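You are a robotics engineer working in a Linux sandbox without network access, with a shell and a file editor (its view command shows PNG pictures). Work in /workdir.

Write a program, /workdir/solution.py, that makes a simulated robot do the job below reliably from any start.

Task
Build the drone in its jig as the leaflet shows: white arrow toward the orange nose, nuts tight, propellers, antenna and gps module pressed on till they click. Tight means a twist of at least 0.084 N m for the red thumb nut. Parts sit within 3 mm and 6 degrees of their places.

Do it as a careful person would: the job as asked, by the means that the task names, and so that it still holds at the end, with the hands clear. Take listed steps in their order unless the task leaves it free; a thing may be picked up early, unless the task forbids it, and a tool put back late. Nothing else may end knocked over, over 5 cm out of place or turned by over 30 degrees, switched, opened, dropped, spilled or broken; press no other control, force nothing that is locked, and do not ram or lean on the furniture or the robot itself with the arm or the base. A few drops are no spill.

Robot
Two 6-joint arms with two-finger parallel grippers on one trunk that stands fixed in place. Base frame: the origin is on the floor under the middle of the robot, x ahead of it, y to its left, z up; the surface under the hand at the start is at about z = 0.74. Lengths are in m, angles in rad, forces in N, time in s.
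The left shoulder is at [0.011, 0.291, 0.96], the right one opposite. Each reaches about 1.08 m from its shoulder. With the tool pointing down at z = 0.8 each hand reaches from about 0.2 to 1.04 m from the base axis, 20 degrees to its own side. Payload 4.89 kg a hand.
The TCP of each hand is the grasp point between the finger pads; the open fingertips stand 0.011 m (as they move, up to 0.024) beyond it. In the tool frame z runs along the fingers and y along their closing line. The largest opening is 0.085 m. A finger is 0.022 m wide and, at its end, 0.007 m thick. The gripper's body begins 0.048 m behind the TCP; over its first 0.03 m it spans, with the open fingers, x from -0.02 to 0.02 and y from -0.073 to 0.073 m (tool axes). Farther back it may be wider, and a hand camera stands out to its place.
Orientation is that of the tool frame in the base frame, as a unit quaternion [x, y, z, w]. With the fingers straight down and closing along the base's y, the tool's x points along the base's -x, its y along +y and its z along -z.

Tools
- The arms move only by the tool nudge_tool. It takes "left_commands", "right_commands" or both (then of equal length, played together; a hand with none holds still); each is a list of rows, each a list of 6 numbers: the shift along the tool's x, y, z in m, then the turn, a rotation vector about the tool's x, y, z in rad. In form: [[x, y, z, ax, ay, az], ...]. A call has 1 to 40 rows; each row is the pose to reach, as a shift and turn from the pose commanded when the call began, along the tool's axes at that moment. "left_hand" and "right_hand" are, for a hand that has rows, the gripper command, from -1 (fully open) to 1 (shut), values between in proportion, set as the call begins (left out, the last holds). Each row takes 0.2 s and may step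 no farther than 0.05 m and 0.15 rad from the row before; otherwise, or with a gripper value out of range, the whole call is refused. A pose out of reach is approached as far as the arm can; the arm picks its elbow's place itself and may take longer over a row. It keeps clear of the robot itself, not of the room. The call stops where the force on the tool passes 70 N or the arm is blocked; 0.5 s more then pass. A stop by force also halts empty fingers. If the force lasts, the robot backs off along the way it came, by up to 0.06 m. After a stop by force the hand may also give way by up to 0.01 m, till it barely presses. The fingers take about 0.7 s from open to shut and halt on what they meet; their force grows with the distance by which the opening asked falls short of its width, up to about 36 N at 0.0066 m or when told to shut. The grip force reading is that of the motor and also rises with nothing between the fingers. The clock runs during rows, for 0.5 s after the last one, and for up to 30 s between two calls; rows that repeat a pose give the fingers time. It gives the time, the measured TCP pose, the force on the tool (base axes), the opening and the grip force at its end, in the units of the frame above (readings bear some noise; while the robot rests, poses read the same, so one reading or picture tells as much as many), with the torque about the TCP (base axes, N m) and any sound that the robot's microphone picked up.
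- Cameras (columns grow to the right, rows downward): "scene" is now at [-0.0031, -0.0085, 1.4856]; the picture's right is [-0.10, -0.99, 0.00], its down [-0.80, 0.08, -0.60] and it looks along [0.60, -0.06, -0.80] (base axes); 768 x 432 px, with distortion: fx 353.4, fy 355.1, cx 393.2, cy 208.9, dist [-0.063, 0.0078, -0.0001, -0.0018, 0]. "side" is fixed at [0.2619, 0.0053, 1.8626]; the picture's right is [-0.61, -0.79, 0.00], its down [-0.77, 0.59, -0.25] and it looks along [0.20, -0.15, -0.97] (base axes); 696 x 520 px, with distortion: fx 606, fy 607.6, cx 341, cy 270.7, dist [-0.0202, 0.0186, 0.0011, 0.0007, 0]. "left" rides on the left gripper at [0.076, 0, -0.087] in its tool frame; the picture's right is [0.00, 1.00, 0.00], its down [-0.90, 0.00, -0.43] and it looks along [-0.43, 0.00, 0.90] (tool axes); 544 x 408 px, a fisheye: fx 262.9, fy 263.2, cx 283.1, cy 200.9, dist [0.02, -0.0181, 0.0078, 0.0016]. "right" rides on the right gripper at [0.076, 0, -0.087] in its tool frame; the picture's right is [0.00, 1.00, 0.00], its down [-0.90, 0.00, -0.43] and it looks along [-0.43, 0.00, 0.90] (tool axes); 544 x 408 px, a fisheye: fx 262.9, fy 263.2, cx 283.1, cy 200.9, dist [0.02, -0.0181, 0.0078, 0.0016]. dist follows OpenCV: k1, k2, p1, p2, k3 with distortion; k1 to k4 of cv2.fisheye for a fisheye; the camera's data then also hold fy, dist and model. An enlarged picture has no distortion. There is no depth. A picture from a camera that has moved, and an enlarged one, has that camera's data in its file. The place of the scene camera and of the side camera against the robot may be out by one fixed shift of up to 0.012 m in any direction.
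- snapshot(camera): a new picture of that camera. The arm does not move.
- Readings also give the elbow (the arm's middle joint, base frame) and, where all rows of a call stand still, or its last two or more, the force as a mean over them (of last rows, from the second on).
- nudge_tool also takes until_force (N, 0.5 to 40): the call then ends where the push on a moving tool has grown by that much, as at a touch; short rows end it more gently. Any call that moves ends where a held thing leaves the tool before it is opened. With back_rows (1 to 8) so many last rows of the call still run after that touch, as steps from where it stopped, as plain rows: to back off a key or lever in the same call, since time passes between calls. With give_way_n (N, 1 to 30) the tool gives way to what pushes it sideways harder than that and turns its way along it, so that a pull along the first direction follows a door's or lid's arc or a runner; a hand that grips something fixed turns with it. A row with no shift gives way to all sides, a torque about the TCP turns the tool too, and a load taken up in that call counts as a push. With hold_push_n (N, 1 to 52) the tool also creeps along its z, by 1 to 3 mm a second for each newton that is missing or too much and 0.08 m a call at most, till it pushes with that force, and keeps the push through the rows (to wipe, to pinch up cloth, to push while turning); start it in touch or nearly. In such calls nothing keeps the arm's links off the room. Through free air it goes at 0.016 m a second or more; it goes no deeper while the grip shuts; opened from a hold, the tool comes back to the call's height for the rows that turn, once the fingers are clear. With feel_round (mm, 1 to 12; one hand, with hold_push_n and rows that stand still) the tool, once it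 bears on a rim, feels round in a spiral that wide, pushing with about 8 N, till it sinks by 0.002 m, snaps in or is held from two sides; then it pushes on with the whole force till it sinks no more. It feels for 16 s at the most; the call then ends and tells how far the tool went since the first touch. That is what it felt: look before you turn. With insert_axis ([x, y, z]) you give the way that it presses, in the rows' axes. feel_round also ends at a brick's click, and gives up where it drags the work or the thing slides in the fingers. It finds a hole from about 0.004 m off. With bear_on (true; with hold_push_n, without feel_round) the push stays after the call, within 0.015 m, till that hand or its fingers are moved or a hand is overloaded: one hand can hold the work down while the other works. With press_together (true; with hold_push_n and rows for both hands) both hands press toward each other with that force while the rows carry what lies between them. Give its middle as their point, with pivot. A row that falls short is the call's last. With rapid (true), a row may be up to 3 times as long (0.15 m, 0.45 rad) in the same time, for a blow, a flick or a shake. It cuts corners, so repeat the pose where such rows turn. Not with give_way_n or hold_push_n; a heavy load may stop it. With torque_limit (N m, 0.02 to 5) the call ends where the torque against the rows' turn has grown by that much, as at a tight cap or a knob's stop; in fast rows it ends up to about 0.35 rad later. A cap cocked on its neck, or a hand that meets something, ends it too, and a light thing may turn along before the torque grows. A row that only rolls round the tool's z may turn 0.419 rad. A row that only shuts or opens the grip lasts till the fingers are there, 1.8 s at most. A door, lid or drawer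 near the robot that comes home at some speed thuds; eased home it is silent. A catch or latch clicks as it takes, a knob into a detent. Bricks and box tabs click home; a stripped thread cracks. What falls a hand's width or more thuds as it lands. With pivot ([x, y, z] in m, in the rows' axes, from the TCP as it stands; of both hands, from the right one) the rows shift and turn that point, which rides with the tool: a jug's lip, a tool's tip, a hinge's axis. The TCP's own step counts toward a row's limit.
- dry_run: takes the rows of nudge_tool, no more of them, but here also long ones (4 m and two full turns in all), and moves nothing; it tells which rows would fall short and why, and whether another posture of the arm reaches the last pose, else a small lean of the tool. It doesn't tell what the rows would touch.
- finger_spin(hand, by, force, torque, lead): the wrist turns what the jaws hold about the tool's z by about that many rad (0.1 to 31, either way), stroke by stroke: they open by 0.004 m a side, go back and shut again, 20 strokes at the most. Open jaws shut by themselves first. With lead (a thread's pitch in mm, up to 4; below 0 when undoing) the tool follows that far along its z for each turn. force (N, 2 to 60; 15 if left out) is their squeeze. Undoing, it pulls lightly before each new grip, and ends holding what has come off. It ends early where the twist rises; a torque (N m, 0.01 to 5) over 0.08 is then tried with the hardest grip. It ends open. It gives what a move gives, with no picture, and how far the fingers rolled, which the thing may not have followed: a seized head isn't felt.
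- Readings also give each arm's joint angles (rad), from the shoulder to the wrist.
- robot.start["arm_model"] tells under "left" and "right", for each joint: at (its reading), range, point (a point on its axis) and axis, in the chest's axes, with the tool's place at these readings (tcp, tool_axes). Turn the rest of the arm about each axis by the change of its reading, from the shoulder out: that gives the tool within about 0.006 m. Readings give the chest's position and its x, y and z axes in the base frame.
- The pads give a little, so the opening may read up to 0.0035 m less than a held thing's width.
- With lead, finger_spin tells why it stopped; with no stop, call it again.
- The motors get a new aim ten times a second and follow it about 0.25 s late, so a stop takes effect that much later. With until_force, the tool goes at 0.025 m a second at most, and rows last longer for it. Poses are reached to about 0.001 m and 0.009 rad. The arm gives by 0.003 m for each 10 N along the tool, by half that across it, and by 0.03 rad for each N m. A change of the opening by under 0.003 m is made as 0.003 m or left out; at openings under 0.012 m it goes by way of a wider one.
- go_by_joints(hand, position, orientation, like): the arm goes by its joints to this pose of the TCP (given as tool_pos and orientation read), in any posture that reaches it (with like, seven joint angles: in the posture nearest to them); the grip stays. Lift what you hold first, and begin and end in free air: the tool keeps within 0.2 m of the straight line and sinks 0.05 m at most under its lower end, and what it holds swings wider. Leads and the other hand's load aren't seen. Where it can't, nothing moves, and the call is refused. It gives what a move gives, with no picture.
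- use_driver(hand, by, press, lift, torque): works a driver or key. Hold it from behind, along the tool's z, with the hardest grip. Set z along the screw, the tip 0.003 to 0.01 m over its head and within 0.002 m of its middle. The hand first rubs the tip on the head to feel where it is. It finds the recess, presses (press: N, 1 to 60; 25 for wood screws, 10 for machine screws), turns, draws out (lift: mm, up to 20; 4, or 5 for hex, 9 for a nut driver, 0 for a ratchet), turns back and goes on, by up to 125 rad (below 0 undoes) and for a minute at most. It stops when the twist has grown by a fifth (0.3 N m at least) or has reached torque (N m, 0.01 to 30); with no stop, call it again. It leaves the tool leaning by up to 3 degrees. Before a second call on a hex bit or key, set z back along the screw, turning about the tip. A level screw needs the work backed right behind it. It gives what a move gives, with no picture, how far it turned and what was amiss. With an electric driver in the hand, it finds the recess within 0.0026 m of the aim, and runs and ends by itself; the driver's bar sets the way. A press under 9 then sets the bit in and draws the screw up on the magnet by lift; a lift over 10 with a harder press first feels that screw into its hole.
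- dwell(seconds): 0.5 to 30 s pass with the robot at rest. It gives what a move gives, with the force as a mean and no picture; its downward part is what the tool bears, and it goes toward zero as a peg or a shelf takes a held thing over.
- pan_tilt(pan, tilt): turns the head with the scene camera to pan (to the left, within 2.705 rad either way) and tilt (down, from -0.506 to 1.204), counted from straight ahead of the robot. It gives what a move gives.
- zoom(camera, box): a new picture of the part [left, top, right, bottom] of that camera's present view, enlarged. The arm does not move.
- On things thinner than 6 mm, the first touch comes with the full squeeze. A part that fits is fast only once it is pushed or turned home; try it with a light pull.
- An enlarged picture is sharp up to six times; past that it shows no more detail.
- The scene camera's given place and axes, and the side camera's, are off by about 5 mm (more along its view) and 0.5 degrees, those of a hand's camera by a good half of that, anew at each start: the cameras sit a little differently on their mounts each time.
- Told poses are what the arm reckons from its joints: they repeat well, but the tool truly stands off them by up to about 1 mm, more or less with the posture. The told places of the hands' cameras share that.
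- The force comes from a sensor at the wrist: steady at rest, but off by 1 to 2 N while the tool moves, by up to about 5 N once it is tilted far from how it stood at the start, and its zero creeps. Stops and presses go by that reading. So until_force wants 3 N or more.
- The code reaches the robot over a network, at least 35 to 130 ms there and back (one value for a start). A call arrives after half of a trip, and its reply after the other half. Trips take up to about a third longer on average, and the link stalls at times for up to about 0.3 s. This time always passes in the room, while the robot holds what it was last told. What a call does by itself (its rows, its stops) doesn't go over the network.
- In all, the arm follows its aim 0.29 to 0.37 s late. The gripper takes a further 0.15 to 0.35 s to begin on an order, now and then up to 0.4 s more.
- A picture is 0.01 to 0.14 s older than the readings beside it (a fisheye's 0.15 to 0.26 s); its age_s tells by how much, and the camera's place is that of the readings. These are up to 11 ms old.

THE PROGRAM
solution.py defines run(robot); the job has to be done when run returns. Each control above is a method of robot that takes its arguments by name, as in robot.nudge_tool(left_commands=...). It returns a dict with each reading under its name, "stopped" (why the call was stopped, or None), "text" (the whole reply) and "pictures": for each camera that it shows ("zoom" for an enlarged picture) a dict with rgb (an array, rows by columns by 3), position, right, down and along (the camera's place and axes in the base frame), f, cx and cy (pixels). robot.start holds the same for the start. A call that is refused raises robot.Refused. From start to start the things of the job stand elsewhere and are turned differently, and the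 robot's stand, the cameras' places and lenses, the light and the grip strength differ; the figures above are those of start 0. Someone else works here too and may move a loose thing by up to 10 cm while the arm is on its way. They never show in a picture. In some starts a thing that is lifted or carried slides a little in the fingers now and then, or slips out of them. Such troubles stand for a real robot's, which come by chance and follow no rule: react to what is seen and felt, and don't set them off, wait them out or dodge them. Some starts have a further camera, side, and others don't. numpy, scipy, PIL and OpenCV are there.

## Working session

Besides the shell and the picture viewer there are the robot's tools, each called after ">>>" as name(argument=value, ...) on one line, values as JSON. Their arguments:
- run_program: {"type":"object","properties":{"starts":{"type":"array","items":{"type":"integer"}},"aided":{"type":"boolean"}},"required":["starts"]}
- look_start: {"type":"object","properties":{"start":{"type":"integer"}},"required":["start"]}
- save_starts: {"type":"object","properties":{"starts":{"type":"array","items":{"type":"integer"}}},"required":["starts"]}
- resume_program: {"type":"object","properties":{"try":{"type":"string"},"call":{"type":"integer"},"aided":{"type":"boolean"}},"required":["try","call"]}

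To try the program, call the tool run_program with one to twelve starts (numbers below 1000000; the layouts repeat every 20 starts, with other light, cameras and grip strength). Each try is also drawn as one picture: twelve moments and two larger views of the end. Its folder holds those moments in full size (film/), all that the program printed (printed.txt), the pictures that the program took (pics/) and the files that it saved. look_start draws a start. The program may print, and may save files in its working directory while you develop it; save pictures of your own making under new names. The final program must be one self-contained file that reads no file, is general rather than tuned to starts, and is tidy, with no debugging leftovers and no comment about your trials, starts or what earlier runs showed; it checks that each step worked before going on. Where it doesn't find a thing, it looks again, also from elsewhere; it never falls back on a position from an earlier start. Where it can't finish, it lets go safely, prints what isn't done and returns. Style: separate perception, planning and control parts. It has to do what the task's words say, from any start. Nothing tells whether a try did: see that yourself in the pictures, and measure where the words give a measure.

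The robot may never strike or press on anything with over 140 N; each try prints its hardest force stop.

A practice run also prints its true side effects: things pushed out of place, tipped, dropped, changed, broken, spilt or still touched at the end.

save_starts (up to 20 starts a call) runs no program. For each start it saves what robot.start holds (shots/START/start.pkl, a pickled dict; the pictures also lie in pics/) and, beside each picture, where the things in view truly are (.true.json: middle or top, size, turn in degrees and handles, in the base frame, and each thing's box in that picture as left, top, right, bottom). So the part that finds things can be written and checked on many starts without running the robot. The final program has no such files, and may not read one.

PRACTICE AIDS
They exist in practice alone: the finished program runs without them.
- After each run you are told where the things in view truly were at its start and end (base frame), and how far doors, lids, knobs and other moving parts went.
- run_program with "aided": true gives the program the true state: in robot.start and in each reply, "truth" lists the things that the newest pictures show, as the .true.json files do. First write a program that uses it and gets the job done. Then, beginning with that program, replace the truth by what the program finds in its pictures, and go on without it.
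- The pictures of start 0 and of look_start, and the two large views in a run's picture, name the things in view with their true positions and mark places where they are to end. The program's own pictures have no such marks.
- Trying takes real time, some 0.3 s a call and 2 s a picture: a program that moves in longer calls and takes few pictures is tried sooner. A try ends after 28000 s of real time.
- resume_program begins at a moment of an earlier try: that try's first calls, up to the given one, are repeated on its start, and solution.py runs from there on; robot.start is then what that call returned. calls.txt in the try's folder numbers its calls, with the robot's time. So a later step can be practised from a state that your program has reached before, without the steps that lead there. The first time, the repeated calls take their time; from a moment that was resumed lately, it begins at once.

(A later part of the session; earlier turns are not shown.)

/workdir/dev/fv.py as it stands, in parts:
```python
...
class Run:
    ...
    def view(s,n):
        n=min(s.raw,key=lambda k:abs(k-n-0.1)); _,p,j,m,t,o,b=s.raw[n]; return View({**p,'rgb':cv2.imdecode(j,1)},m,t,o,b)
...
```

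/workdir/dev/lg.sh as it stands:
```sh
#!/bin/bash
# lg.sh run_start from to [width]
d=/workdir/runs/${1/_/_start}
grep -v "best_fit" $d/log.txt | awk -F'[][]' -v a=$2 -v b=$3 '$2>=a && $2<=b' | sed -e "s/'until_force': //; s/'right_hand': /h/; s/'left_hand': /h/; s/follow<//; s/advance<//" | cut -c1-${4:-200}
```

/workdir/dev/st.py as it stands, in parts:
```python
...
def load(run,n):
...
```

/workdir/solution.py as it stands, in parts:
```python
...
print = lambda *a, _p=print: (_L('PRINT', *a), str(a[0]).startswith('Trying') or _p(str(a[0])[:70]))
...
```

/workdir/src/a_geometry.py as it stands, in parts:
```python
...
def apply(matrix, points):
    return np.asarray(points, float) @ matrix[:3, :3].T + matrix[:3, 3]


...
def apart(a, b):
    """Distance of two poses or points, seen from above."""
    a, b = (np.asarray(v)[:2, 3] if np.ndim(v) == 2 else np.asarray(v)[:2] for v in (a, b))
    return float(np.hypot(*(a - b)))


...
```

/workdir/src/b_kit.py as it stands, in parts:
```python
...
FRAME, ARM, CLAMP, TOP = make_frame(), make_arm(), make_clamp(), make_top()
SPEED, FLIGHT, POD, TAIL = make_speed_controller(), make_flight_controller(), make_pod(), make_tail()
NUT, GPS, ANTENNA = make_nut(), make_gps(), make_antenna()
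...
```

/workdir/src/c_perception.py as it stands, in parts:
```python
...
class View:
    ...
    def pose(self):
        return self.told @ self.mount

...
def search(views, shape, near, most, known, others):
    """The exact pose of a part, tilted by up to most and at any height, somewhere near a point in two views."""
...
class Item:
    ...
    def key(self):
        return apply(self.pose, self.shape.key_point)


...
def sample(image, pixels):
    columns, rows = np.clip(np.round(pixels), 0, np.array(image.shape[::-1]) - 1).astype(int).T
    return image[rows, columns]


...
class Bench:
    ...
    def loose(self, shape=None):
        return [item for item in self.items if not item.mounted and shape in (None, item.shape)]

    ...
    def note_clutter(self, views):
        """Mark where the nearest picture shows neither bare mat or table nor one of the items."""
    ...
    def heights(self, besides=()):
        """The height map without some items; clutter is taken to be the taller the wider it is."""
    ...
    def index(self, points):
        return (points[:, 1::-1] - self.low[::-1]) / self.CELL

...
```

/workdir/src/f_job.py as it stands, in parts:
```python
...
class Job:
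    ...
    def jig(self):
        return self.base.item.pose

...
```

View /tmp/a.png

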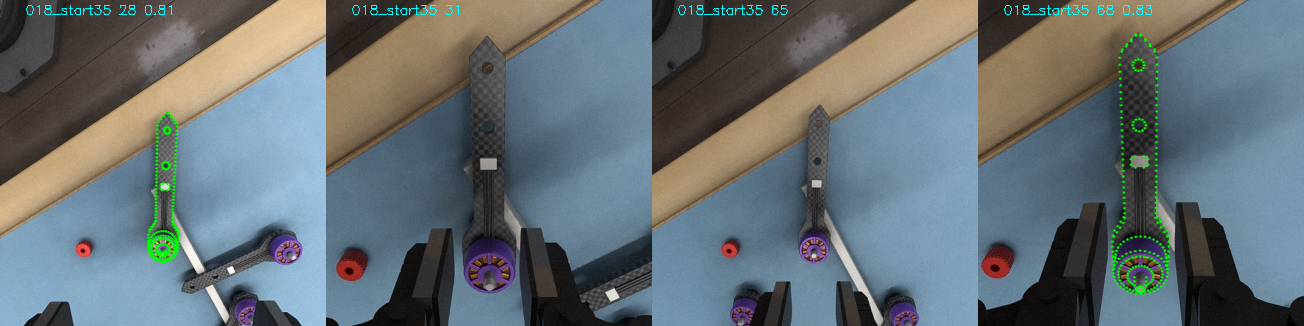

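```bash
cd /workdir/dev && cat st.py | head -40; cat > t1.py <<'E'
from st import *
job=load('018_35',63); R=Run('018_35')
it=min(job.bench.loose(ARM),key=lambda i:apart(i.pose,(590,270)))
f=[f for f in R.fits if f['n']==66]; it.pose=max(f,key=lambda f:f['support'])['pose']
def show(h):
    c=job.bench.index(it.pose[None,:3,3]+[20,-10,0])[0].astype(int)
    s=h[c[1]-30:c[1]+30,c[0]-30:c[0]+30]
    return cv2.applyColorMap(cv2.resize(np.clip((s-740)*7,0,255).astype(np.uint8),None,fx=6,fy=6,interpolation=0),cv2.COLORMAP_JET)
a=show(job.bench.heights([it])); job.bench.note_clutter([R.view(66)]); h=job.bench.heights([it]); b=show(h); c=show(job.bench.heights())
cv2.imwrite('/tmp/a.png',np.hstack([a,b,c]))
for x in range(0,50,4): print(x,[int(sample(h,job.bench.index(apply(it.pose,np.array([[x,y,0.]]))))[0]-750) for y in range(-20,21,2)])
E
python3 t1.py
```

```text
from fv import *
import io,zlib
class H: pass
def load(run,n):
    d=rundir(run); st=pickle.load(open(d+'/start.pkl','rb')); hands=[]
    for nm in ('left','right'):
        h=H(); h.name=nm; h.arm=ArmModel(st,nm); h.pose=tool_down((600,250*np.sign(h.arm.shoulder[1]),1000),np.pi); hands.append(h)
    class U(pickle.Unpickler):
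        def persistent_load(self,i): return SH[i[1]] if i[0]=='shape' else globals()[i[1]] if i[0]=='class' else None
    j,_=U(io.BytesIO(zlib.decompress(open(f'{d}/state/{n}.pkl','rb').read()))).load()
    j['bench'].__dict__.setdefault('fallen',set())
    return j,hands
def tell(p):
    t=p.grip.tool@shift(z=tip_length(p.grip.width))
    return f"{p.hand.name[0]} {'mount' if p.place else 'aside'} tips {t[:3,3].round(1).tolist()} w{p.grip.width} lean {p.grip.lean:.2f} toollean {np.degrees(lean(p.grasp)):.0f} lift {p.lift:.1f} gripcost {p.grip.cost:.1f} cost {p.cost:.1f}"
if __name__=='__main__':
    j,hands=load('017_19',618); b=j['bench']; R=Run('017_19')
    print([(i.shape.name,show(i.pose)) for i in b.items if i.shape is ANTENNA])
    others=[f for f in R.fits if f['n']==603][0]['others']; print(len(others))
    it=b.loose()[0]
    for ns in ((601,603),(620,622)):
        it.pose=search([R.view(n) for n in ns],YELLOW,np.array([700,20,770.]),np.pi,[],others).pose
        t0=time.time(); T=ways_to_take(b,b.heights([it]),hands,it); print(len(T),round(time.time()-t0,1))
        for p in T[:4]: print('  ',tell(p),approach_length(b,p))
        p=T[0]; h=p.hand; h.item,h.held,h.opening=it,p.held,p.grip.width; print(show(free_spot(b,hands,h,b.items[0].pose)))Traceback (most recent call last):
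  File "/workdir/dev/t1.py", line 3, in <module>
    it=min(job.bench.loose(ARM),key=lambda i:apart(i.pose,(590,270)))
           ^^^^^^^^^
AttributeError: 'tuple' object has no attribute 'bench'
```

View /tmp/a.png

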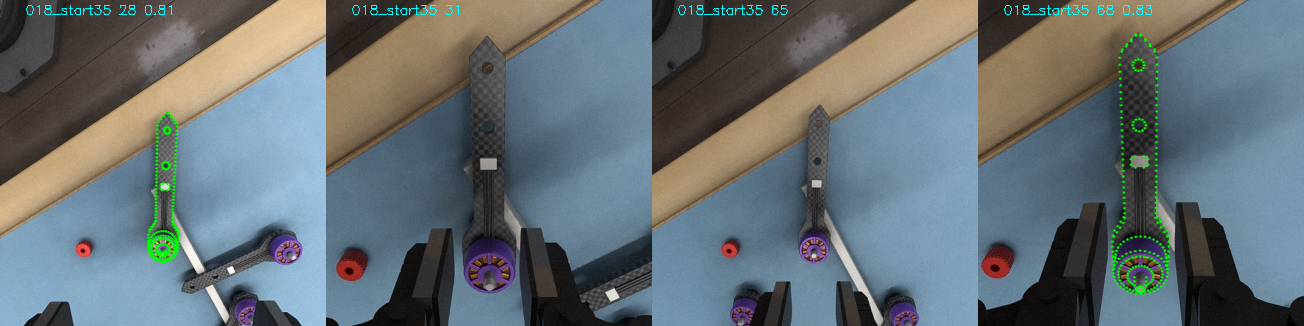

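```bash
cd /workdir/dev && sed -i "s/^job=load('018_35',63); R/j,hands=load('018_35',63); b_=j['bench']; R/; s/job.bench/b_/g" t1.py && python3 t1.py
```

```text
0 [0, 0, 0, 0, 0, 0, 0, 0, 0, 0, 0, 0, 0, 0, 0, 0, 0, 0, 0, 0, 0]
4 [0, 0, 0, 0, 0, 0, 0, 0, 0, 0, 0, 0, 0, 0, 0, 0, 0, 0, 0, 0, 0]
8 [0, 0, 0, 0, 0, 0, 0, 0, 0, 0, 0, 0, 0, 0, 0, 0, 0, 0, 0, 0, 0]
12 [0, 0, 0, 0, 0, 0, 0, 0, 0, 0, 0, 0, 0, 0, 0, 0, 0, 0, 0, 0, 0]
16 [0, 0, 0, 0, 0, 0, 0, 0, 0, 0, 0, 0, 0, 0, 0, 0, 0, 0, 0, 0, 0]
20 [0, 0, 0, 0, 0, 0, 0, 0, 0, 0, 0, 0, 0, 0, 0, 0, 0, 0, 0, 0, 0]
24 [0, 0, 0, 0, 0, 0, 0, 0, 0, 0, 0, 0, 0, 0, 0, 0, 0, 0, 0, 0, 0]
28 [0, 0, 0, 0, 0, 0, 0, 0, 0, 0, 0, 0, 0, 0, 0, 0, 0, 0, 0, 0, 0]
32 [0, 0, 0, 0, 0, 0, 0, 0, 0, 0, 0, 0, 0, 0, 0, 0, 0, 0, 0, 0, 0]
36 [0, 0, 0, 0, 0, 0, 0, 0, 0, 0, 0, 0, 0, 0, 0, 0, 0, 0, 0, 0, 0]
40 [0, 0, 0, 0, 0, 0, 0, 0, 0, 0, 0, 0, 0, 0, 0, 0, 0, 0, 0, 0, 0]
44 [0, 0, 0, 0, 0, 0, 0, 0, 0, 0, 0, 0, 0, 0, 0, 0, 0, 0, 0, 0, 0]
48 [0, 0, 0, 0, 0, 0, 0, 0, 0, 0, 0, 0, 0, 0, 0, 0, 0, 0, 0, 0, 0]
```

View /tmp/a.png

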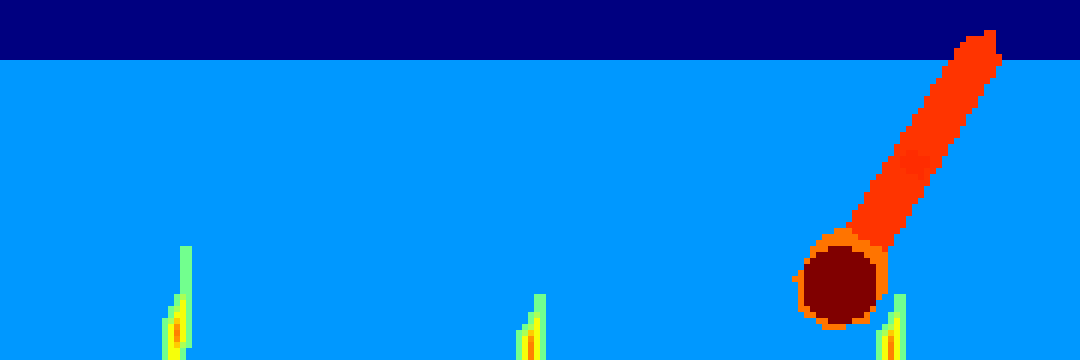

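```bash
cd /workdir && python3 - <<'E'
import re,glob,collections
rows=[]
for f in sorted(glob.glob('runs/01[678]_start*/log.txt')):
    L=open(f).read().split('\n'); cur=None
    for i,l in enumerate(L):
        m=re.search(r'=== (.*?) (left|right)',l)
        if m: cur=m.group(1)
        m=re.search(r'plan \w+ mount at \[(.*?)\] side \S+ lean (\S+) lift (\S+) .*item \((.*?),(.*?),(\S+) y\S+ l(.*?)\)',l)
        if m and cur=='motor arm':
            z=float(m.group(1).split(',')[2])+float(m.group(3))
            nxt=next((x for x in L[i+1:] if 'locate_held' in x or 'MISHAP' in x or 'DROP' in x),'')
            d=re.search(r'd\((.*?)\|(.*?)\)',nxt)
            if d: rows.append((round(z),abs(float(d.group(1).split()[2])),abs(float(d.group(2).split()[1]))))
g=collections.defaultdict(list)
for z,a,b in rows: g[z].append((a,b))
import numpy as np
for z in sorted(g): A=np.array(g[z]); print(z,len(A),'dz med/max',np.median(A[:,0]).round(2),A[:,0].max(),'pitch med/max',np.median(A[:,1]).round(1),A[:,1].max())
E
dev/lg.sh 018_35 283 297 170 | grep -v "hover r" | head -24
```

```text
-3 84 dz med/max 0.24 1.79 pitch med/max 0.3 6.7
1 8 dz med/max 0.15 0.26 pitch med/max 0.4 1.2
2 4 dz med/max 0.17 1.58 pitch med/max 0.2 1.4
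[283] t522 l travel r13  -> (747.8,98.6,833.8 y100.8 l2.4) F[0.4, -1.1, -0.7] w46.0 
[284] t524 l travel r5  -> (747.5,80.1,828.0 y90.0 l0.1) F[0.3, -0.7, 0.4] w46.0 
[286]    fit locate_held<line_up clamp plate v[286] (749.1,78.7,808.3 y-90.2 l0.6) s0.79 d(0.33 2.76 -0.55 | 0.7 -0.0 -0.2)
[286]    fit line_up<bring base plate v[285] (745.2,79.0,750.0 y-179.9 l0.0) s0.13 d(0.44 0.03 -0.02 | 0.0 -0.0 0.4)
[287] t526 l line_up r3  -> (744.5,79.7,829.1 y89.5 l0.6) F[0.8, -1.1, -0.5] w46.0 
[289]    fit locate_held<line_up clamp plate v[289] (746.0,78.9,809.0 y-90.7 l0.1) s0.80 d(-0.64 0.11 -0.39 | -0.0 -0.1 -0.0)
[289]    fit line_up<bring base plate v[288] (745.7,79.5,749.9 y180.0 l0.0) s0.09 d(-0.05 -0.53 -0.08 | 0.0 -0.0 0.3)
[290] t528 l lower r8 {4} -> (744.6,80.0,820.8 y89.5 l0.6) F[0.4, -1.0, 0.5] w46.0 
[291] t531 l lower r10 {8} -> (744.3,80.3,790.9 y89.5 l0.6) F[0.1, -0.3, 0.3] w46.0 
[292] t532 l lower r5 {4} -> (744.5,80.0,786.5 y89.5 l0.6) F[-0.2, -1.0, -0.2] w46.0 
[292]    lower clamp plate True gap -1.6
[293] t534 l set_fingers<let_go r1 {h-0.271} -> (744.6,80.1,786.4 y89.5 l0.6) F[-0.3, -0.9, 0.1] w54.0 
[294] t535 l let_go r3  -> (744.6,80.3,838.7 y89.5 l0.5) F[0.0, -1.3, 0.5] w54.0 
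[295]    fit locate_seated<mount clamp plate v[295] (746.0,81.0,764.2 y-89.7 l2.2) s0.73 d(-2.06 0.41 -3.84 | 0.1 -2.2 0.6)
[295] MISHAP the clamp plate doesn't sit in its place
[295] PRINT Trying again: the clamp plate doesn't sit in its place.
[296] t537 l free_hands r3  -> (745.2,80.0,873.3 y89.5 l0.6) F[0.2, -0.7, -0.3] w54.0 
```

```bash
cd /workdir/dev; K=0.5 C=5 python3 fv.py 018_35 237p 248 253 273 278 295 018_33 228p 229p 250 252p; ../dev/lg.sh 018_33 224 257 150 | grep -v "hover r" | head -20
```

```text
[224] t342 r set_fingers<travel r1 {h1.0} -> (663.4,-163.6,833.4 y179.4 l0.2) F[0.2, -0.2, 1.1] w0.0 
[224] MISHAP the top plate has slipped out of the fingers
[224] PRINT Trying again: the top plate has slipped out of the fingers.
[225] t344 r free_hands r3  -> (663.6,-164.3,868.5 y179.4 l0.2) F[0.3, -0.4, 0.6] w0.0 
[236] === top plate right at (693.1,-236.4,768.0 y-2.5 l26.8) cost 3.2 cpu 32 real 993
[242] t372 r travel r8 {h0.388} -> (634.2,-189.2,814.3 y110.9 l48.8) F[-0.1, 0.2, 0.4] w26.5 
[244] t374 r take r3  -> (640.8,-193.9,809.6 y110.9 l48.8) F[-0.7, -1.2, 0.3] w26.5 
[245] t375 r take r4 {6} -> (653.0,-201.0,797.9 y110.8 l48.8) F[-0.8, -0.6, 0.8] w26.5 
[246] t377 r set_fingers<take r1 {h1.0} -> (653.0,-200.9,797.9 y111.0 l49.0) F[-1.2, -0.1, 0.4] w16.7 
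[247] t379 r lift r5 {12} -> (652.8,-200.9,821.5 y111.0 l49.0) F[0.2, 0.1, -0.2] w16.7 
[247]    plan right ASIDE at [27.1, 27.1, 2.7] side 45 lean -2.0 lift 0.0 cost 65.7 item (693.8,-238.2,772.0 y177.4 l153.4)
[248] t383 r travel r19  -> (689.1,127.3,859.4 y105.6 l57.4) F[0.1, 1.0, 1.1] w16.7 
[249] t387 r put_aside r17 {3} -> (689.3,127.0,839.9 y105.7 l57.5) F[0.5, 1.5, 2.5] w16.7 STOP row 17 (right hand): touch
[250] t388 r set_fingers<let_go r1 {h0.419} -> (689.4,128.1,839.9 y105.7 l57.5) F[0.4, 1.4, 2.0] w24.8 
[251] t390 r let_go r3  -> (695.6,102.9,855.9 y105.5 l57.6) F[-0.1, 1.5, 1.7] w24.8 
[251] === top plate left at (678.7,165.6,794.9 y-136.6 l57.3) cost 5.7 cpu 36 real 1072
[256] MISHAP the top plate isn't where it was seen
[256] PRINT Trying again: the top plate isn't where it was seen.
```

View /tmp/a.png

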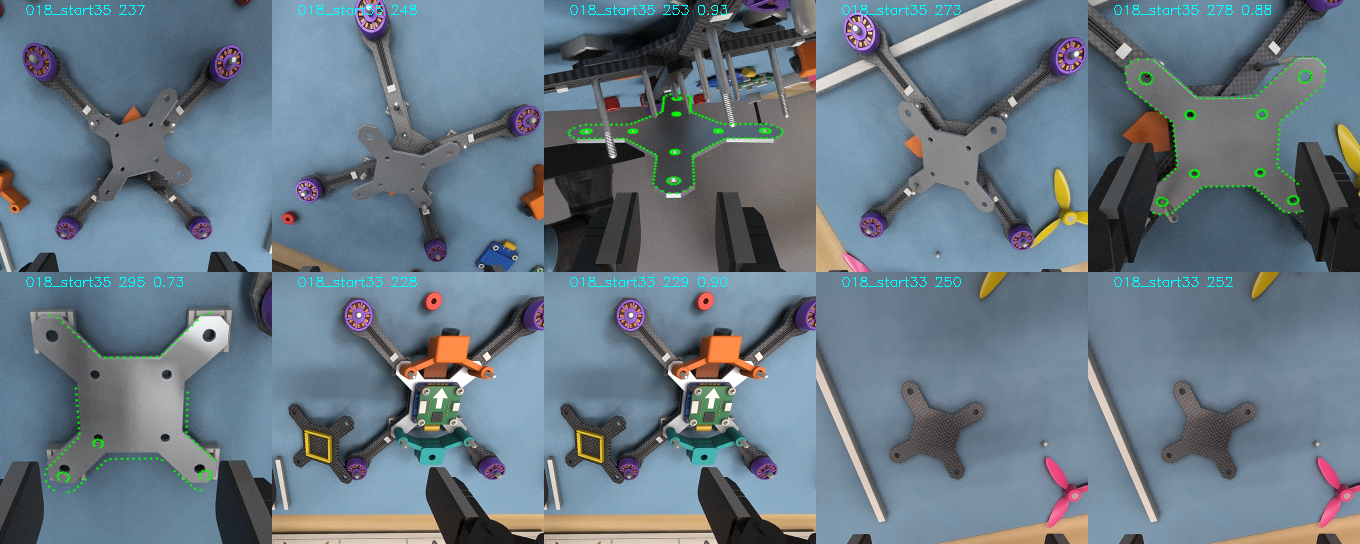

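```bash
cd /workdir && python3 - <<'E'
import re,glob
for f in sorted(glob.glob('runs/01[5678]_start*/log.txt')):
    L=open(f).read().split('\n'); cur=None; jig=None; t0=0
    for i,l in enumerate(L):
        m=re.search(r"items \[\('base ', (-?\d+), (-?\d+)\)",l)
        if m: jig=(int(m.group(1))+33,int(m.group(2)))
        m=re.search(r'=== (.*?) (left|right)',l)
        if m: cur=m.group(1)
        if 'left the tool' in l and 'STOP' in l and 'free_hands' not in l:
            m=re.search(r'\] t(\d+) \w (\S+) r(\d+).*-> \((.*?),(.*?),(\S+) .*STOP row (\d+)',l)
            if m and jig: print(f[5:16],cur,m.group(2),'row',m.group(7),'/',m.group(3),'hand at',round(float(m.group(4))-jig[0]),round(float(m.group(5))-jig[1]),'from the jig')
E
```

```text
015_start2/ motor arm follow<travel row 6 / 14 hand at -105 161 from the jig
015_start3/ motor arm follow<travel row 7 / 14 hand at -30 98 from the jig
017_start10 clamp plate set_fingers<take row 1 / 1 hand at 144 -133 from the jig
017_start19 yellow propeller follow<hover row 18 / 25 hand at 77 -9 from the jig
017_start2/ motor arm follow<travel row 8 / 15 hand at 5 150 from the jig
017_start2/ flight controller follow<travel row 9 / 17 hand at -37 -90 from the jig
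017_start3/ antenna follow<hover row 8 / 22 hand at -62 -265 from the jig
017_start4/ thumb nut follow<let_go row 3 / 3 hand at 31 32 from the jig
017_start4/ thumb nut follow<travel row 14 / 14 hand at -120 82 from the jig
017_start5/ thumb nut roll<screw_down row 12 / 18 hand at 30 -31 from the jig
018_start20 top plate follow<travel row 14 / 14 hand at 27 -67 from the jig
018_start32 motor arm follow<travel row 5 / 15 hand at 1 225 from the jig
018_start35 clamp plate follow<travel row 7 / 15 hand at 11 283 from the jig
018_start35 speed controller follow<travel row 16 / 18 hand at -1 0 from the jig
018_start37 camera pod advance<lift row 5 / 5 hand at -33 -57 from the jig
```

```bash
cd /workdir && grep -E "F\[" runs/018_start35/log.txt | python3 -c "
import sys,re
for l in sys.stdin:
    f=[float(x) for x in re.search(r'F\[(.*?)\]',l).group(1).split(',')]
    if (f[0]**2+f[1]**2)**.5>4 or abs(f[2])>14: print(l[:200].rstrip())
" | head -14; ls runs/018_start35/film | head -20; python3 -c "
import cv2,glob,numpy as np
fs=sorted(glob.glob('runs/018_start35/film/*'))
ims=[cv2.resize(cv2.imread(f),None,fx=.5,fy=.5) for f in fs[:12]]
cv2.imwrite('/tmp/a.png',np.vstack([np.hstack(ims[i:i+4]) for i in (4,8)]))"
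```

```text
[232] t434 r set_fingers<travel r1 {'right_hand': 1.0} -> (748.1,81.5,836.5 y-90.3 l1.3) F[4.9, 6.6, 13.5] w0.0
[402] t716 l set_fingers<take r1 {'left_hand': 1.0} -> (705.9,119.9,780.2 y134.0 l36.9) F[-7.5, 0.1, 4.8] w16.7
[802] t1434 r set_fingers<take r1 {'right_hand': 1.0} -> (746.7,54.2,785.3 y106.6 l20.2) F[7.6, 5.5, 13.4] w21.7
00_0s.png
01_50s.png
02_103s.png
03_152s.png
04_235s.png
05_345s.png
06_541s.png
07_750s.png
08_925s.png
09_1084s.png
10_1340s.png
11_1526s.png
```

View /tmp/a.png

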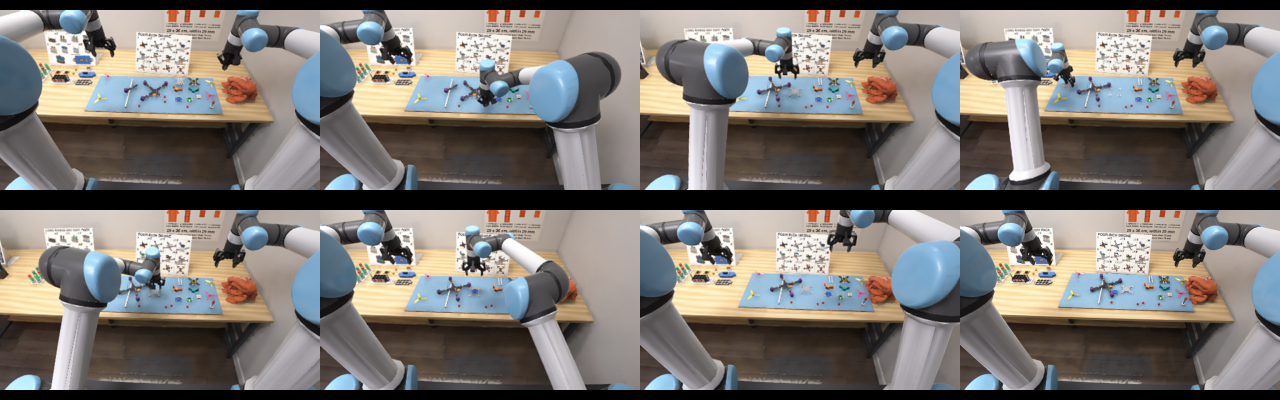

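```bash
cd /workdir && awk '{ if (match($0,/\] t[0-9]+ /)) t=substr($0,RSTART+3,RLENGTH-4)+0; if (t>=925 && t<=1090) print }' runs/018_start35/log.txt | grep -v "   fit \|PRINT" | grep -vE "\(.*,.*,(10[0-9][0-9]|9[0-9][0-9]|8[6-9][0-9])\.[0-9] " | sed "s/follow<//; s/'left_hand'/h/; s/'right_hand'/h/" | cut -c1-160 | head -40
```

```text
[525] t926 l take r3  -> (740.3,75.9,798.2 y179.2 l8.4) F[-0.5, -0.6, 0.5] w56.2 
[526] t928 l advance<take r5 {'until_force': 6} -> (743.1,75.7,775.9 y179.2 l8.4) F[0.2, -1.2, 0.9] w56.2 
[527] t930 l set_fingers<take r1 {h: 1.0} -> (742.9,75.5,775.4 y179.3 l8.4) F[0.1, -0.6, 0.5] w46.0 
[528] t931 l advance<lift r5 {'until_force': 12} -> (742.9,75.7,799.5 y179.3 l8.5) F[-1.0, -1.0, 0.8] w46.0 
[528]    plan left mount at [0.0, 0.0, -4.5] side -0 lean 0.15 lift 3.6 cost 13.0 item (746.5,75.8,755.2 y179.1 l0.1)
[529] t936 l travel r18  -> (744.9,82.2,831.1 y98.0 l8.6) F[0.3, -1.0, 0.7] w46.0 
[529]    DROP clamp plate row 16/19 at (745.4,78.6,810.9 y98.1 l0.1)
[530] t937 l travel<line_up r4 {h: -0.294} -> (746.2,82.2,830.3 y89.7 l8.6) F[0.5, -0.9, 1.3] w54.7 
[531] t939 l set_fingers<travel r1 {h: 1.0} -> (746.2,82.2,830.4 y89.7 l8.6) F[0.2, -1.0, 1.3] w0.0 
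[531] MISHAP the clamp plate has slipped out of the fingers
[543] === clamp plate left at (746.5,78.9,756.1 y88.8 l0.8) cost -993.1 cpu 266 real 2324
[549] t974 l travel r6 {h: -0.311} -> (746.5,79.5,793.7 y178.6 l0.6) F[-0.4, -1.0, 0.8] w55.9 
[551] t975 l take r3  -> (746.8,78.8,784.0 y178.6 l0.5) F[0.0, -1.1, 1.9] w55.9 
[552] t976 l advance<take r2 {'until_force': 6} -> (747.2,79.9,774.2 y178.6 l0.5) F[-0.1, -0.5, 0.9] w55.9 
[553] t979 l set_fingers<take r1 {h: 1.0} -> (747.3,78.9,774.6 y178.6 l0.5) F[-0.5, -1.1, 1.1] w46.0 
[553]    plan left mount at [0.0, 0.0, -4.5] side 0 lean 0.0 lift 1.5 cost -994.5 item (746.9,79.2,756.0 y178.7 l0.3)
[554] t981 l advance<lower r8 {'until_force': 4} -> (747.5,79.5,784.0 y178.6 l0.5) F[-0.4, -0.6, -0.1] w46.0 
[554]    lower clamp plate True gap -2.6
[555] t982 l set_fingers<let_go r1 {h: -0.271} -> (747.5,79.5,784.0 y178.6 l0.5) F[-0.5, -0.3, 0.3] w54.7 
[556] t984 l let_go r3  -> (747.6,79.7,835.9 y178.6 l0.4) F[-0.3, 0.0, 0.8] w54.7 
[557] === speed controller left at (929.8,583.7,750.0 y-90.0 l0.0) cost 4.6 cpu 270 real 2375
[561] MISHAP the speed controller isn't where it was seen
[569] === speed controller left at (919.2,576.2,767.5 y-73.2 l55.2) cost 8.1 cpu 281 real 2416
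[574] MISHAP the speed controller isn't where it was seen
[582] === speed controller right at (681.2,-81.9,750.0 y178.6 l0.0) cost 1.8 cpu 290 real 2457
[585] t1035 r travel r6 {h: -0.216} -> (683.1,-82.7,793.6 y179.8 l1.1) F[0.0, 0.1, 0.7] w52.4 
[587] t1036 r take r3  -> (684.0,-82.7,784.7 y179.8 l0.1) F[-0.1, -0.1, 1.0] w52.4 
[588] t1038 r advance<take r3 {'until_force': 6} -> (683.9,-82.7,772.5 y179.8 l0.1) F[0.2, -0.1, 0.6] w52.4 
[589] t1040 r set_fingers<take r1 {h: 1.0} -> (683.7,-82.7,772.9 y179.8 l0.2) F[0.5, 0.4, 1.0] w42.2 
[590] t1041 r advance<lift r5 {'until_force': 12} -> (684.1,-82.7,796.3 y179.8 l0.2) F[0.1, 0.0, 0.4] w42.2 
[590]    plan right mount at [0.0, 0.0, 1.2] side 0 lean 0.0 lift 0.0 cost 1.5 item (683.9,-82.8,749.1 y179.9 l0.1)
[591] t1045 r travel r14  -> (745.4,79.1,819.1 y179.8 l0.2) F[0.5, 0.2, 0.7] w42.2 
[594] t1047 r advance<lower r8 {'until_force': 4} -> (745.4,79.2,810.6 y179.8 l0.2) F[-0.1, -0.1, 0.7] w42.2 
[595] t1049 r advance<lower r5 {'until_force': 8} -> (745.3,79.2,797.6 y179.8 l0.2) F[0.4, 0.2, 0.8] w42.2 
[596] t1051 r advance<lower r5 {'until_force': 4} -> (745.1,79.3,791.0 y179.8 l0.2) F[0.6, 0.4, 1.4] w42.2 
[596]    lower speed controller True gap -3.1
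[597] t1052 r set_fingers<let_go r1 {h: -0.181} -> (745.0,79.3,791.0 y179.8 l0.2) F[0.3, -0.2, 1.2] w50.9 
[598] t1053 r let_go r3  -> (744.8,79.2,827.4 y179.8 l0.2) F[0.6, -0.5, 0.8] w50.9 
[599] MISHAP the speed controller doesn't sit in its place
[612] === speed controller right at (744.2,79.1,759.7 y-0.2 l5.3) cost 13.7 cpu 304 real 2540
```

```bash
cd /workdir && awk '{ if (match($0,/\] t[0-9]+ /)) t=substr($0,RSTART+3,RLENGTH-4)+0; if (t>=1084 && t<=1345) print }' runs/018_start35/log.txt | grep -v "   fit \|PRINT" | grep -E "===|MISHAP|STOP|plan|\(.*,.*,(7[0-9][0-9])\.[0-9] " | sed "s/follow<//; s/'left_hand'/h/; s/'right_hand'/h/; s/'until_force'/u/" | cut -c1-150 | head -34
```

```text
[618] MISHAP the speed controller has moved
[631] === speed controller right at (746.3,79.8,772.1 y175.7 l161.7) cost 73.1 cpu 324 real 2606
[639] t1142 r advance<take r12 {u: 6} -> (730.0,76.4,783.4 y172.6 l45.6) F[-2.3, 1.0, 2.7] w52.1 
[640] t1144 r set_fingers<take r1 {h: 1.0} -> (730.2,76.6,783.6 y173.1 l45.8) F[-3.2, 1.1, 4.6] w42.2 
[641]    plan right ASIDE at [-3.6, 0.0, 6.7] side -0 lean -2.0 lift 0.0 cost 72.3 item (745.2,77.3,775.3 y-177.4 l158.7)
[643] t1152 r advance<put_aside r17 {u: 3} -> (660.2,320.1,791.0 y119.7 l57.6) F[0.4, 0.0, 0.3] w42.2 STOP row 10 (right hand): touch
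[644] t1153 r set_fingers<let_go r1 {h: -0.181} -> (660.2,320.1,791.0 y119.7 l57.6) F[0.1, 0.1, -0.4] w50.5 
[645] === speed controller left at (652.9,329.3,772.6 y-60.0 l57.3) cost 5.7 cpu 333 real 2669
[650] MISHAP the speed controller isn't where it was seen
[658] === speed controller left at (670.0,327.2,750.0 y-45.0 l0.0) cost 2.1 cpu 336 real 2694
[665] t1193 l travel r6 {h: -0.216} -> (647.6,349.0,799.3 y134.9 l37.8) F[-0.1, -0.4, 0.9] w52.4 
[667] t1195 l take r3  -> (652.0,345.2,794.1 y134.7 l38.9) F[0.2, 0.0, -0.1] w52.4 
[668] t1196 l advance<take r5 {u: 6} -> (661.8,335.1,775.5 y134.5 l38.8) F[0.6, -0.4, 0.4] w52.4 
[669] t1198 l set_fingers<take r1 {h: 1.0} -> (661.8,334.9,775.4 y134.7 l38.9) F[0.3, -0.5, 0.4] w42.2 
[670] t1200 l advance<lift r5 {u: 12} -> (661.9,334.9,799.6 y134.7 l38.9) F[0.0, -0.7, -0.3] w42.2 
[670]    plan left ASIDE at [2.4, 0.0, 8.2] side 180 lean -2.5 lift 5.0 cost 85.5 item (670.3,327.1,761.6 y-44.5 l177.7)
[671] t1204 l travel r17  -> (660.0,353.2,796.0 y-119.9 l57.5) F[0.3, 0.8, -0.2] w42.2 
[672] t1208 l advance<put_aside r17 {u: 3} -> (660.0,353.1,778.5 y-119.9 l57.5) F[0.4, 1.1, 1.6] w42.2 STOP row 14 (left hand): touch
[673] t1209 l set_fingers<let_go r1 {h: -0.181} -> (660.0,353.1,778.5 y-119.9 l57.5) F[0.7, 0.9, 0.8] w50.9 
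[674] t1210 l let_go r3  -> (672.1,374.6,795.1 y-119.9 l57.5) F[-0.5, 0.7, -0.2] w50.9 
[674] === speed controller left at (652.2,340.1,770.6 y-120.0 l85.9) cost 60.7 cpu 345 real 2761
[679] MISHAP the speed controller isn't where it was seen
[687] === speed controller left at (892.4,646.1,778.9 y-75.0 l92.4) cost 70.4 cpu 356 real 2795
[693] MISHAP the speed controller isn't where it was seen
[702] === speed controller left at (661.2,353.2,750.0 y-120.0 l0.0) cost 1.5 cpu 360 real 2836
[708] t1272 l travel r6 {h: -0.216} -> (661.9,352.7,794.6 y-119.8 l0.2) F[-0.1, -0.6, 0.3] w52.1 
[710] t1274 l take r3  -> (661.4,352.8,784.2 y-119.3 l0.3) F[0.7, -0.8, 0.7] w52.1 
[711] t1275 l advance<take r3 {u: 6} -> (661.5,352.6,774.0 y-119.3 l0.3) F[-0.1, -0.7, -0.1] w52.1 
[712] t1277 l set_fingers<take r1 {h: 1.0} -> (661.1,352.8,773.0 y-119.3 l0.4) F[0.3, -0.4, 0.5] w42.2 
[713] t1279 l advance<lift r5 {u: 12} -> (661.1,352.6,797.2 y-119.3 l0.4) F[0.3, -0.9, -0.4] w42.2 
[713]    plan left mount at [0.0, 0.0, 1.2] side 0 lean 0.0 lift 0.0 cost 1.2 item (661.5,353.0,749.5 y-119.6 l0.1)
[714] t1283 l travel r18  -> (744.8,79.1,831.9 y179.4 l0.5) F[-0.3, 0.0, 0.7] w0.0 STOP row 16 (left hand): the held thing left the tool
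[714] MISHAP the speed controller has slipped out of the fingers
[726] === speed controller right at (757.6,10.2,767.9 y-93.0 l177.1) cost 87.3 cpu 378 real 2961
```

```bash
cd /workdir/dev && cat > t1.py <<'E'
from st import *
import os
for n in sorted(int(f[:-4]) for f in os.listdir('../runs/018_start35/state')):
    if n<600: continue
    j,_=load('018_35',n); print(n,[(i.shape.name[:4],*i.key[:2].round().astype(int).tolist()) for i in j['bench'].items if i.shape in (POD,ANTENNA,GPS)])
E
python3 t1.py; grep "line_up<bring base\|look_at_carrier" ../runs/018_start38/log.txt | grep fit | cut -c1-130 | tail -22
```

```text
612 [('came', 769, -71), ('ante', 637, -55), ('gps ', 707, -220)]
631 [('came', 768, -73), ('ante', 621, -293), ('gps ', 707, -220)]
645 [('came', 768, -73), ('ante', 621, -293), ('gps ', 707, -220)]
658 [('came', 768, -72), ('ante', 621, -292), ('gps ', 707, -220)]
674 [('came', 768, -72), ('ante', 621, -292), ('gps ', 707, -220)]
687 [('came', 764, -72), ('ante', 621, -292), ('gps ', 707, -220)]
702 [('came', 769, -72), ('ante', 637, -55), ('gps ', 707, -220)]
726 [('came', 795, -152), ('ante', 650, -377), ('gps ', 729, -299)]
741 [('came', 795, -152), ('ante', 650, -377), ('gps ', 729, -299)]
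754 [('came', 795, -151), ('ante', 650, -377), ('gps ', 728, -298)]
766 [('came', 794, -152), ('ante', 650, -376), ('gps ', 729, -299)]
792 [('came', 796, -152), ('ante', 651, -376), ('gps ', 729, -298)]
816 [('came', 795, -152), ('ante', 651, -376), ('gps ', 729, -299)]
849 [('came', 795, -152), ('ante', 651, -376), ('gps ', 729, -299)]
[79]    fit line_up<bring base plate v[78] (694.7,31.2,749.6 y179.8 l0.0) s0.72 d(-0.09 -0.25 -0.38 | 0.0 -0.0 -0.0)
[99]    fit line_up<bring base plate v[98] (694.8,31.0,749.7 y179.8 l0.0) s0.78 d(-0.24 -0.07 -0.29 | -0.0 0.0 0.0)
[117]    fit line_up<bring base plate v[116] (694.4,30.8,750.1 y179.9 l0.1) s0.75 d(0.14 0.16 0.09 | 0.0 -0.1 0.1)
[135]    fit line_up<bring base plate v[134] (694.4,30.9,750.0 y179.9 l0.1) s0.79 d(0.18 0.02 0.01 | -0.1 -0.1 0.1)
[154]    fit line_up<bring base plate v[153] (694.3,30.8,749.9 y179.8 l0.1) s0.77 d(0.28 0.11 -0.07 | -0.1 -0.1 0.0)
[173]    fit line_up<bring base plate v[172] (694.9,31.3,749.8 y180.0 l0.2) s0.79 d(-0.27 -0.32 -0.16 | -0.0 -0.2 0.1)
[176]    fit line_up<bring base plate v[175] (694.7,31.1,750.0 y179.9 l0.2) s0.79 d(-0.16 -0.18 0.02 | -0.0 -0.2 0.1)
[198]    fit line_up<bring base plate v[197] (694.9,31.1,749.9 y179.8 l0.0) s0.70 d(-0.35 -0.17 -0.06 | -0.0 0.0 -0.0)
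[218]    fit line_up<bring base plate v[217] (694.3,30.6,749.6 y179.6 l0.2) s0.65 d(0.30 0.31 -0.37 | -0.1 -0.0 -0.2)
[236]    fit line_up<bring base plate v[235] (694.3,30.7,750.3 y179.7 l0.2) s0.58 d(0.28 0.30 0.30 | 0.1 -0.2 -0.1)
[279]    fit line_up<bring base plate v[278] (695.1,30.6,750.4 y179.8 l0.2) s0.68 d(-0.53 0.37 0.36 | 0.2 0.0 0.0)
[340]    fit line_up<bring base plate v[339] (694.1,31.8,749.8 y179.8 l0.3) s0.56 d(0.51 -0.85 -0.20 | 0.3 -0.1 -0.0)
[347]    fit line_up<bring base plate v[346] (694.2,31.1,751.1 y179.6 l0.3) s0.23 d(0.43 -0.12 1.08 | 0.1 0.3 -0.2)
[350]    fit line_up<bring base plate v[349] (695.7,31.3,752.9 y179.8 l1.1) s0.35 d(-1.08 -0.38 2.90 | 0.1 1.1 0.0)
[353]    fit line_up<bring base plate v[352] (696.1,30.4,749.7 y179.6 l0.2) s0.32 d(-1.47 0.52 -0.33 | -0.0 -0.2 -0.2)
[356]    fit line_up<bring base plate v[355] (695.9,31.1,750.5 y-179.8 l0.2) s0.26 d(-1.27 -0.14 0.50 | 0.2 -0.1 0.4)
[427]    fit look_at_carrier<bring top plate v[427] (696.6,32.6,794.5 y-0.2 l0.8) s0.88 d(2.43 1.70 0.13 | 0.4 0.2 -0.1)
[447]    fit look_at_carrier<bring tail mount v[447] (729.7,32.6,770.1 y-0.0 l1.8) s0.87 d(2.69 1.27 0.20 | -0.1 0.2 -0.1)
[495]    fit look_at_carrier<bring motor arm v[495] (729.5,64.2,762.2 y43.6 l0.6) s0.65 d(2.64 -0.85 -0.31 | -0.6 -0.2 -1.0)
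[519]    fit look_at_carrier<bring motor arm v[519] (730.3,0.6,762.5 y-42.8 l0.5) s0.75 d(1.69 3.19 -0.35 | 0.4 -0.0 2.7)
[541]    fit look_at_carrier<bring motor arm v[541] (666.5,0.4,762.5 y-135.0 l0.4) s0.80 d(-2.83 2.17 0.03 | -0.6 0.3 0.3)
[587]    fit look_at_carrier<bring motor arm v[587] (665.6,65.2,762.2 y133.8 l0.4) s0.79 d(-0.11 -3.54 0.13 | -0.3 0.3 -1.2)
```

```bash
cd /workdir && python3 - <<'E'
import re,glob,collections,numpy as np
g=collections.defaultdict(list)
for f in sorted(glob.glob('runs/01[78]_start*/log.txt')):
    if '018_start35' in f: continue
    cur=None
    for l in open(f):
        m=re.search(r'=== (.*?) (left|right)',l)
        if m: cur=m.group(1)
        m=re.search(r'^\[(\d+)\].*fit (line_up<bring|look_at_carrier)\S* (.*?) v\[.* s(\S+) d',l)
        if m: g[cur.split()[-1],m.group(2)[:7]].append((float(m.group(4)),f[5:16].replace('start','')+':'+m.group(1)))
for k,v in g.items():
    v.sort(); print(k,len(v),'median',v[len(v)//2][0],'low',[(a,b) for a,b in v[:5] if a<0.56])
E
dev/lg.sh 018_38 296 347 150 | grep -v "hover r" | head -36
```

```text
[296] t432 r travel r16  -> (662.7,63.3,836.4 y-150.0 l0.1) F[0.4, 0.1, -0.3] w13.2 
[296]    DROP thumb nut row 15/16 at (662.4,63.1,810.5 y30.0 l0.1)
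[297] t433 r travel<line_up r4 {h0.478} -> (662.8,63.0,835.7 y-150.0 l0.5) F[0.2, -0.1, 0.0] w22.0 
[298] t435 r set_fingers<travel r1 {h1.0} -> (662.9,63.0,835.7 y-150.0 l0.6) F[0.1, 0.0, 0.1] w0.0 
[298] MISHAP the thumb nut has slipped out of the fingers
[298] PRINT Trying again: the thumb nut has slipped out of the fingers.
[299] t436 r free_hands r3  -> (663.1,63.2,870.8 y-150.0 l0.3) F[0.2, 0.1, -0.8] w0.0 
[311] === thumb nut left at (661.8,63.3,802.3 y165.0 l0.5) cost -998.0 cpu 41 real 1263
[317] t463 l travel r5 {h0.454} -> (662.4,64.0,851.6 y149.7 l0.3) F[0.2, -0.1, -0.2] w23.6 
[319] t464 l take r3  -> (662.6,64.2,841.2 y150.2 l0.3) F[0.0, -0.1, -0.4] w23.2 
[320] t466 l take r3 {6} -> (661.7,64.2,829.0 y150.2 l0.3) F[-0.2, 0.0, 0.0] w23.2 
[321] t467 l set_fingers<take r1 {h1.0} -> (661.6,64.0,829.0 y150.2 l0.2) F[-0.4, -1.4, 0.2] w13.2 
[321]    plan left mount at [0.0, 0.0, 2.5] side -15 lean 0.0 lift 0.0 cost -999.2 item (662.0,63.7,801.8 y165.0 l0.3)
[322] t469 l lower r7 {4} -> (661.6,63.9,829.0 y150.2 l0.2) F[0.0, -0.5, 1.2] w13.2 STOP row 3 (left hand): touch
[323] t486 l feel_round<lower r2 {'hold_push_n': 8, 'feel_round': 2.5, 'insert_axis': [-0.0038670588435452445, 0.001028813791709242, 0.999991993666990
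[323]    TEXT the left tool went since the first touch: [-0.0014, 0.0006, -0.0016]
[323]    lower thumb nut True gap 3.1
[324] t488 l set_fingers<let_go r1 {h0.501} -> (660.0,64.4,827.3 y147.5 l0.0) F[0.1, -0.1, -0.3] w21.2 
[325] t489 l let_go r3  -> (661.7,65.4,847.7 y148.5 l0.0) F[0.1, 0.4, -0.8] w21.2 
[326]    fit locate_seated<mount thumb nut v[326] (662.7,63.3,799.3 y165.0 l0.5) s0.83 d(0.24 -0.40 2.27 | 0.5 0.1 -0.0)
[326] === thumb nut right at (593.0,-294.6,750.0 y0.0 l0.0) cost 1.2 cpu 43 real 1474
[332] t498 r travel r6 {h0.454} -> (592.2,-295.5,800.5 y-165.1 l0.0) F[0.1, 0.5, -0.3] w23.2 
[334] t500 r take r3  -> (591.2,-295.2,790.5 y-165.1 l0.0) F[0.7, 0.2, 0.1] w23.2 
[335] t501 r take r3 {6} -> (591.1,-296.0,777.2 y-165.1 l0.1) F[0.9, -0.2, 0.1] w23.2 
[336] t503 r set_fingers<take r1 {h1.0} -> (591.1,-296.0,777.2 y-165.1 l0.0) F[0.8, -0.1, -0.2] w13.2 
[337] t504 r lift r5 {12} -> (591.1,-296.1,801.5 y-165.1 l0.1) F[1.1, 0.1, -0.6] w13.2 
[337]    plan right mount at [0.0, 0.0, 2.5] side -15 lean 0.0 lift 0.0 cost 1.1 item (591.2,-295.6,751.0 y-150.0 l0.1)
[338] t509 r travel r22  -> (725.0,63.3,835.4 y-165.1 l0.3) F[0.4, 0.2, 0.2] w13.2 
[340]    fit locate_held<line_up thumb nut v[340] (725.5,63.7,809.1 y-150.1 l0.2) s0.81 d(-0.38 -0.25 -0.14 | -0.0 -0.0 0.0)
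[340]    fit line_up<bring base plate v[339] (694.1,31.8,749.8 y179.8 l0.3) s0.56 d(0.51 -0.85 -0.20 | 0.3 -0.1 -0.0)
[341] t511 r line_up r3  -> (726.3,63.3,835.5 y-165.1 l0.3) F[0.5, 0.4, -0.5] w13.2 
[342] t513 r lower r8 {4} -> (725.9,62.8,827.8 y-165.1 l0.2) F[1.0, -1.2, 1.7] w13.2 
[343] t515 r lower r7 {4} -> (725.9,62.8,827.8 y-165.1 l0.2) F[0.6, -0.4, 1.4] w13.2 STOP row 4 (right hand): touch
[343]    lower thumb nut False gap 4.9
[344] t516 r bring r3  -> (724.7,62.9,831.6 y-164.9 l0.7) F[-2.9, -2.9, -7.0] w12.8 
[345] t518 r travel r7  -> (724.1,61.8,834.8 y-165.3 l0.7) F[-7.6, -3.2, -9.6] w12.4 Traceback (most recent call last):
  File "<stdin>", line 10, in <module>
ValueError: could not convert string to float: '0.76/147'
```

```bash
cd /workdir && python3 - <<'E'
import re,glob,collections,numpy as np
g=collections.defaultdict(list); G=collections.defaultdict(list)
for f in sorted(glob.glob('runs/01[78]_start*/log.txt')):
    if '018_start35' in f: continue
    cur=None
    for l in open(f):
        m=re.search(r'=== (.*?) (left|right)',l)
        if m: cur=m.group(1)
        m=re.search(r'^\[(\d+)\].*fit (line_up<bring|look_at_carrier)\S* (.*?) v\[.* s([\d.]+)',l)
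        if m: g[cur.split()[-1],m.group(2)[:7]].append((float(m.group(4)),f[6:16].replace('start','')+':'+m.group(1)))
        m=re.search(r'lower (.*?) (True|False) gap (\S+)',l)
        if m and '018' in f: G[m.group(1).split()[-1]].append(float(m.group(3)))
for k,v in g.items():
    v.sort(); print(k,len(v),'median',v[len(v)//2][0],'low',[(a,b) for a,b in v[:4] if a<0.53])
for k,v in G.items(): print(k,sorted(v) if len(v)<24 else np.percentile(v,[0,10,50,90,100]).round(1))
E
```

```text
('arm', 'line_up') 137 median 0.72 low [(0.16, '18_20:99'), (0.17, '18_20:102'), (0.25, '18_20:88'), (0.42, '18_34:180')]
('plate', 'line_up') 60 median 0.66 low [(0.46, '17_19:299'), (0.5, '17_19:271'), (0.51, '17_19:270'), (0.51, '17_3/:255')]
('controller', 'line_up') 39 median 0.74 low []
('pod', 'line_up') 26 median 0.73 low [(0.49, '17_8/:198')]
('mount', 'line_up') 27 median 0.67 low [(0.5, '17_7/:202')]
('nut', 'line_up') 108 median 0.49 low [(0.23, '18_38:347'), (0.26, '18_38:356'), (0.29, '17_5/:296'), (0.3, '17_5/:301')]
('module', 'look_at') 13 median 0.88 low []
('module', 'line_up') 14 median 0.86 low []
('antenna', 'look_at') 15 median 1.0 low [(0.2, '18_20:743')]
('antenna', 'line_up') 17 median 0.98 low [(0.49, '17_3/:453')]
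('propeller', 'look_at') 51 median 0.78 low []
('propeller', 'line_up') 82 median 0.73 low []
arm [-1.3 -0.5 -0.1  0.6 29.7]
plate [-0.9, -0.9, -0.8, -0.6, -0.5, -0.5, -0.3, -0.3, -0.3, -0.2, -0.1, -0.0, 0.2, 0.5, 0.6, 23.6]
controller [-1.2, -1.1, -1.1, -0.8, -0.8, -0.6, -0.6, -0.6, -0.6, -0.5, -0.5, -0.5, -0.5, -0.5, -0.4, -0.4]
pod [-1.0, -0.9, -0.9, -0.8, -0.7, -0.7, -0.5, 0.0]
mount [-1.0, -0.9, -0.9, -0.6, -0.3, -0.3, -0.3, 0.4]
nut [-2.5  2.6  4.   8.8  9.2]
module [0.4, 0.5, 1.4, 1.5]
antenna [-2.9, 1.0, 1.2, 1.3, 2.0]
propeller [0.8, 1.1, 1.1, 1.2, 1.3, 1.3, 1.5, 1.5, 1.6, 1.6, 1.8, 2.0, 2.0, 2.1, 2.1, 2.3]
```

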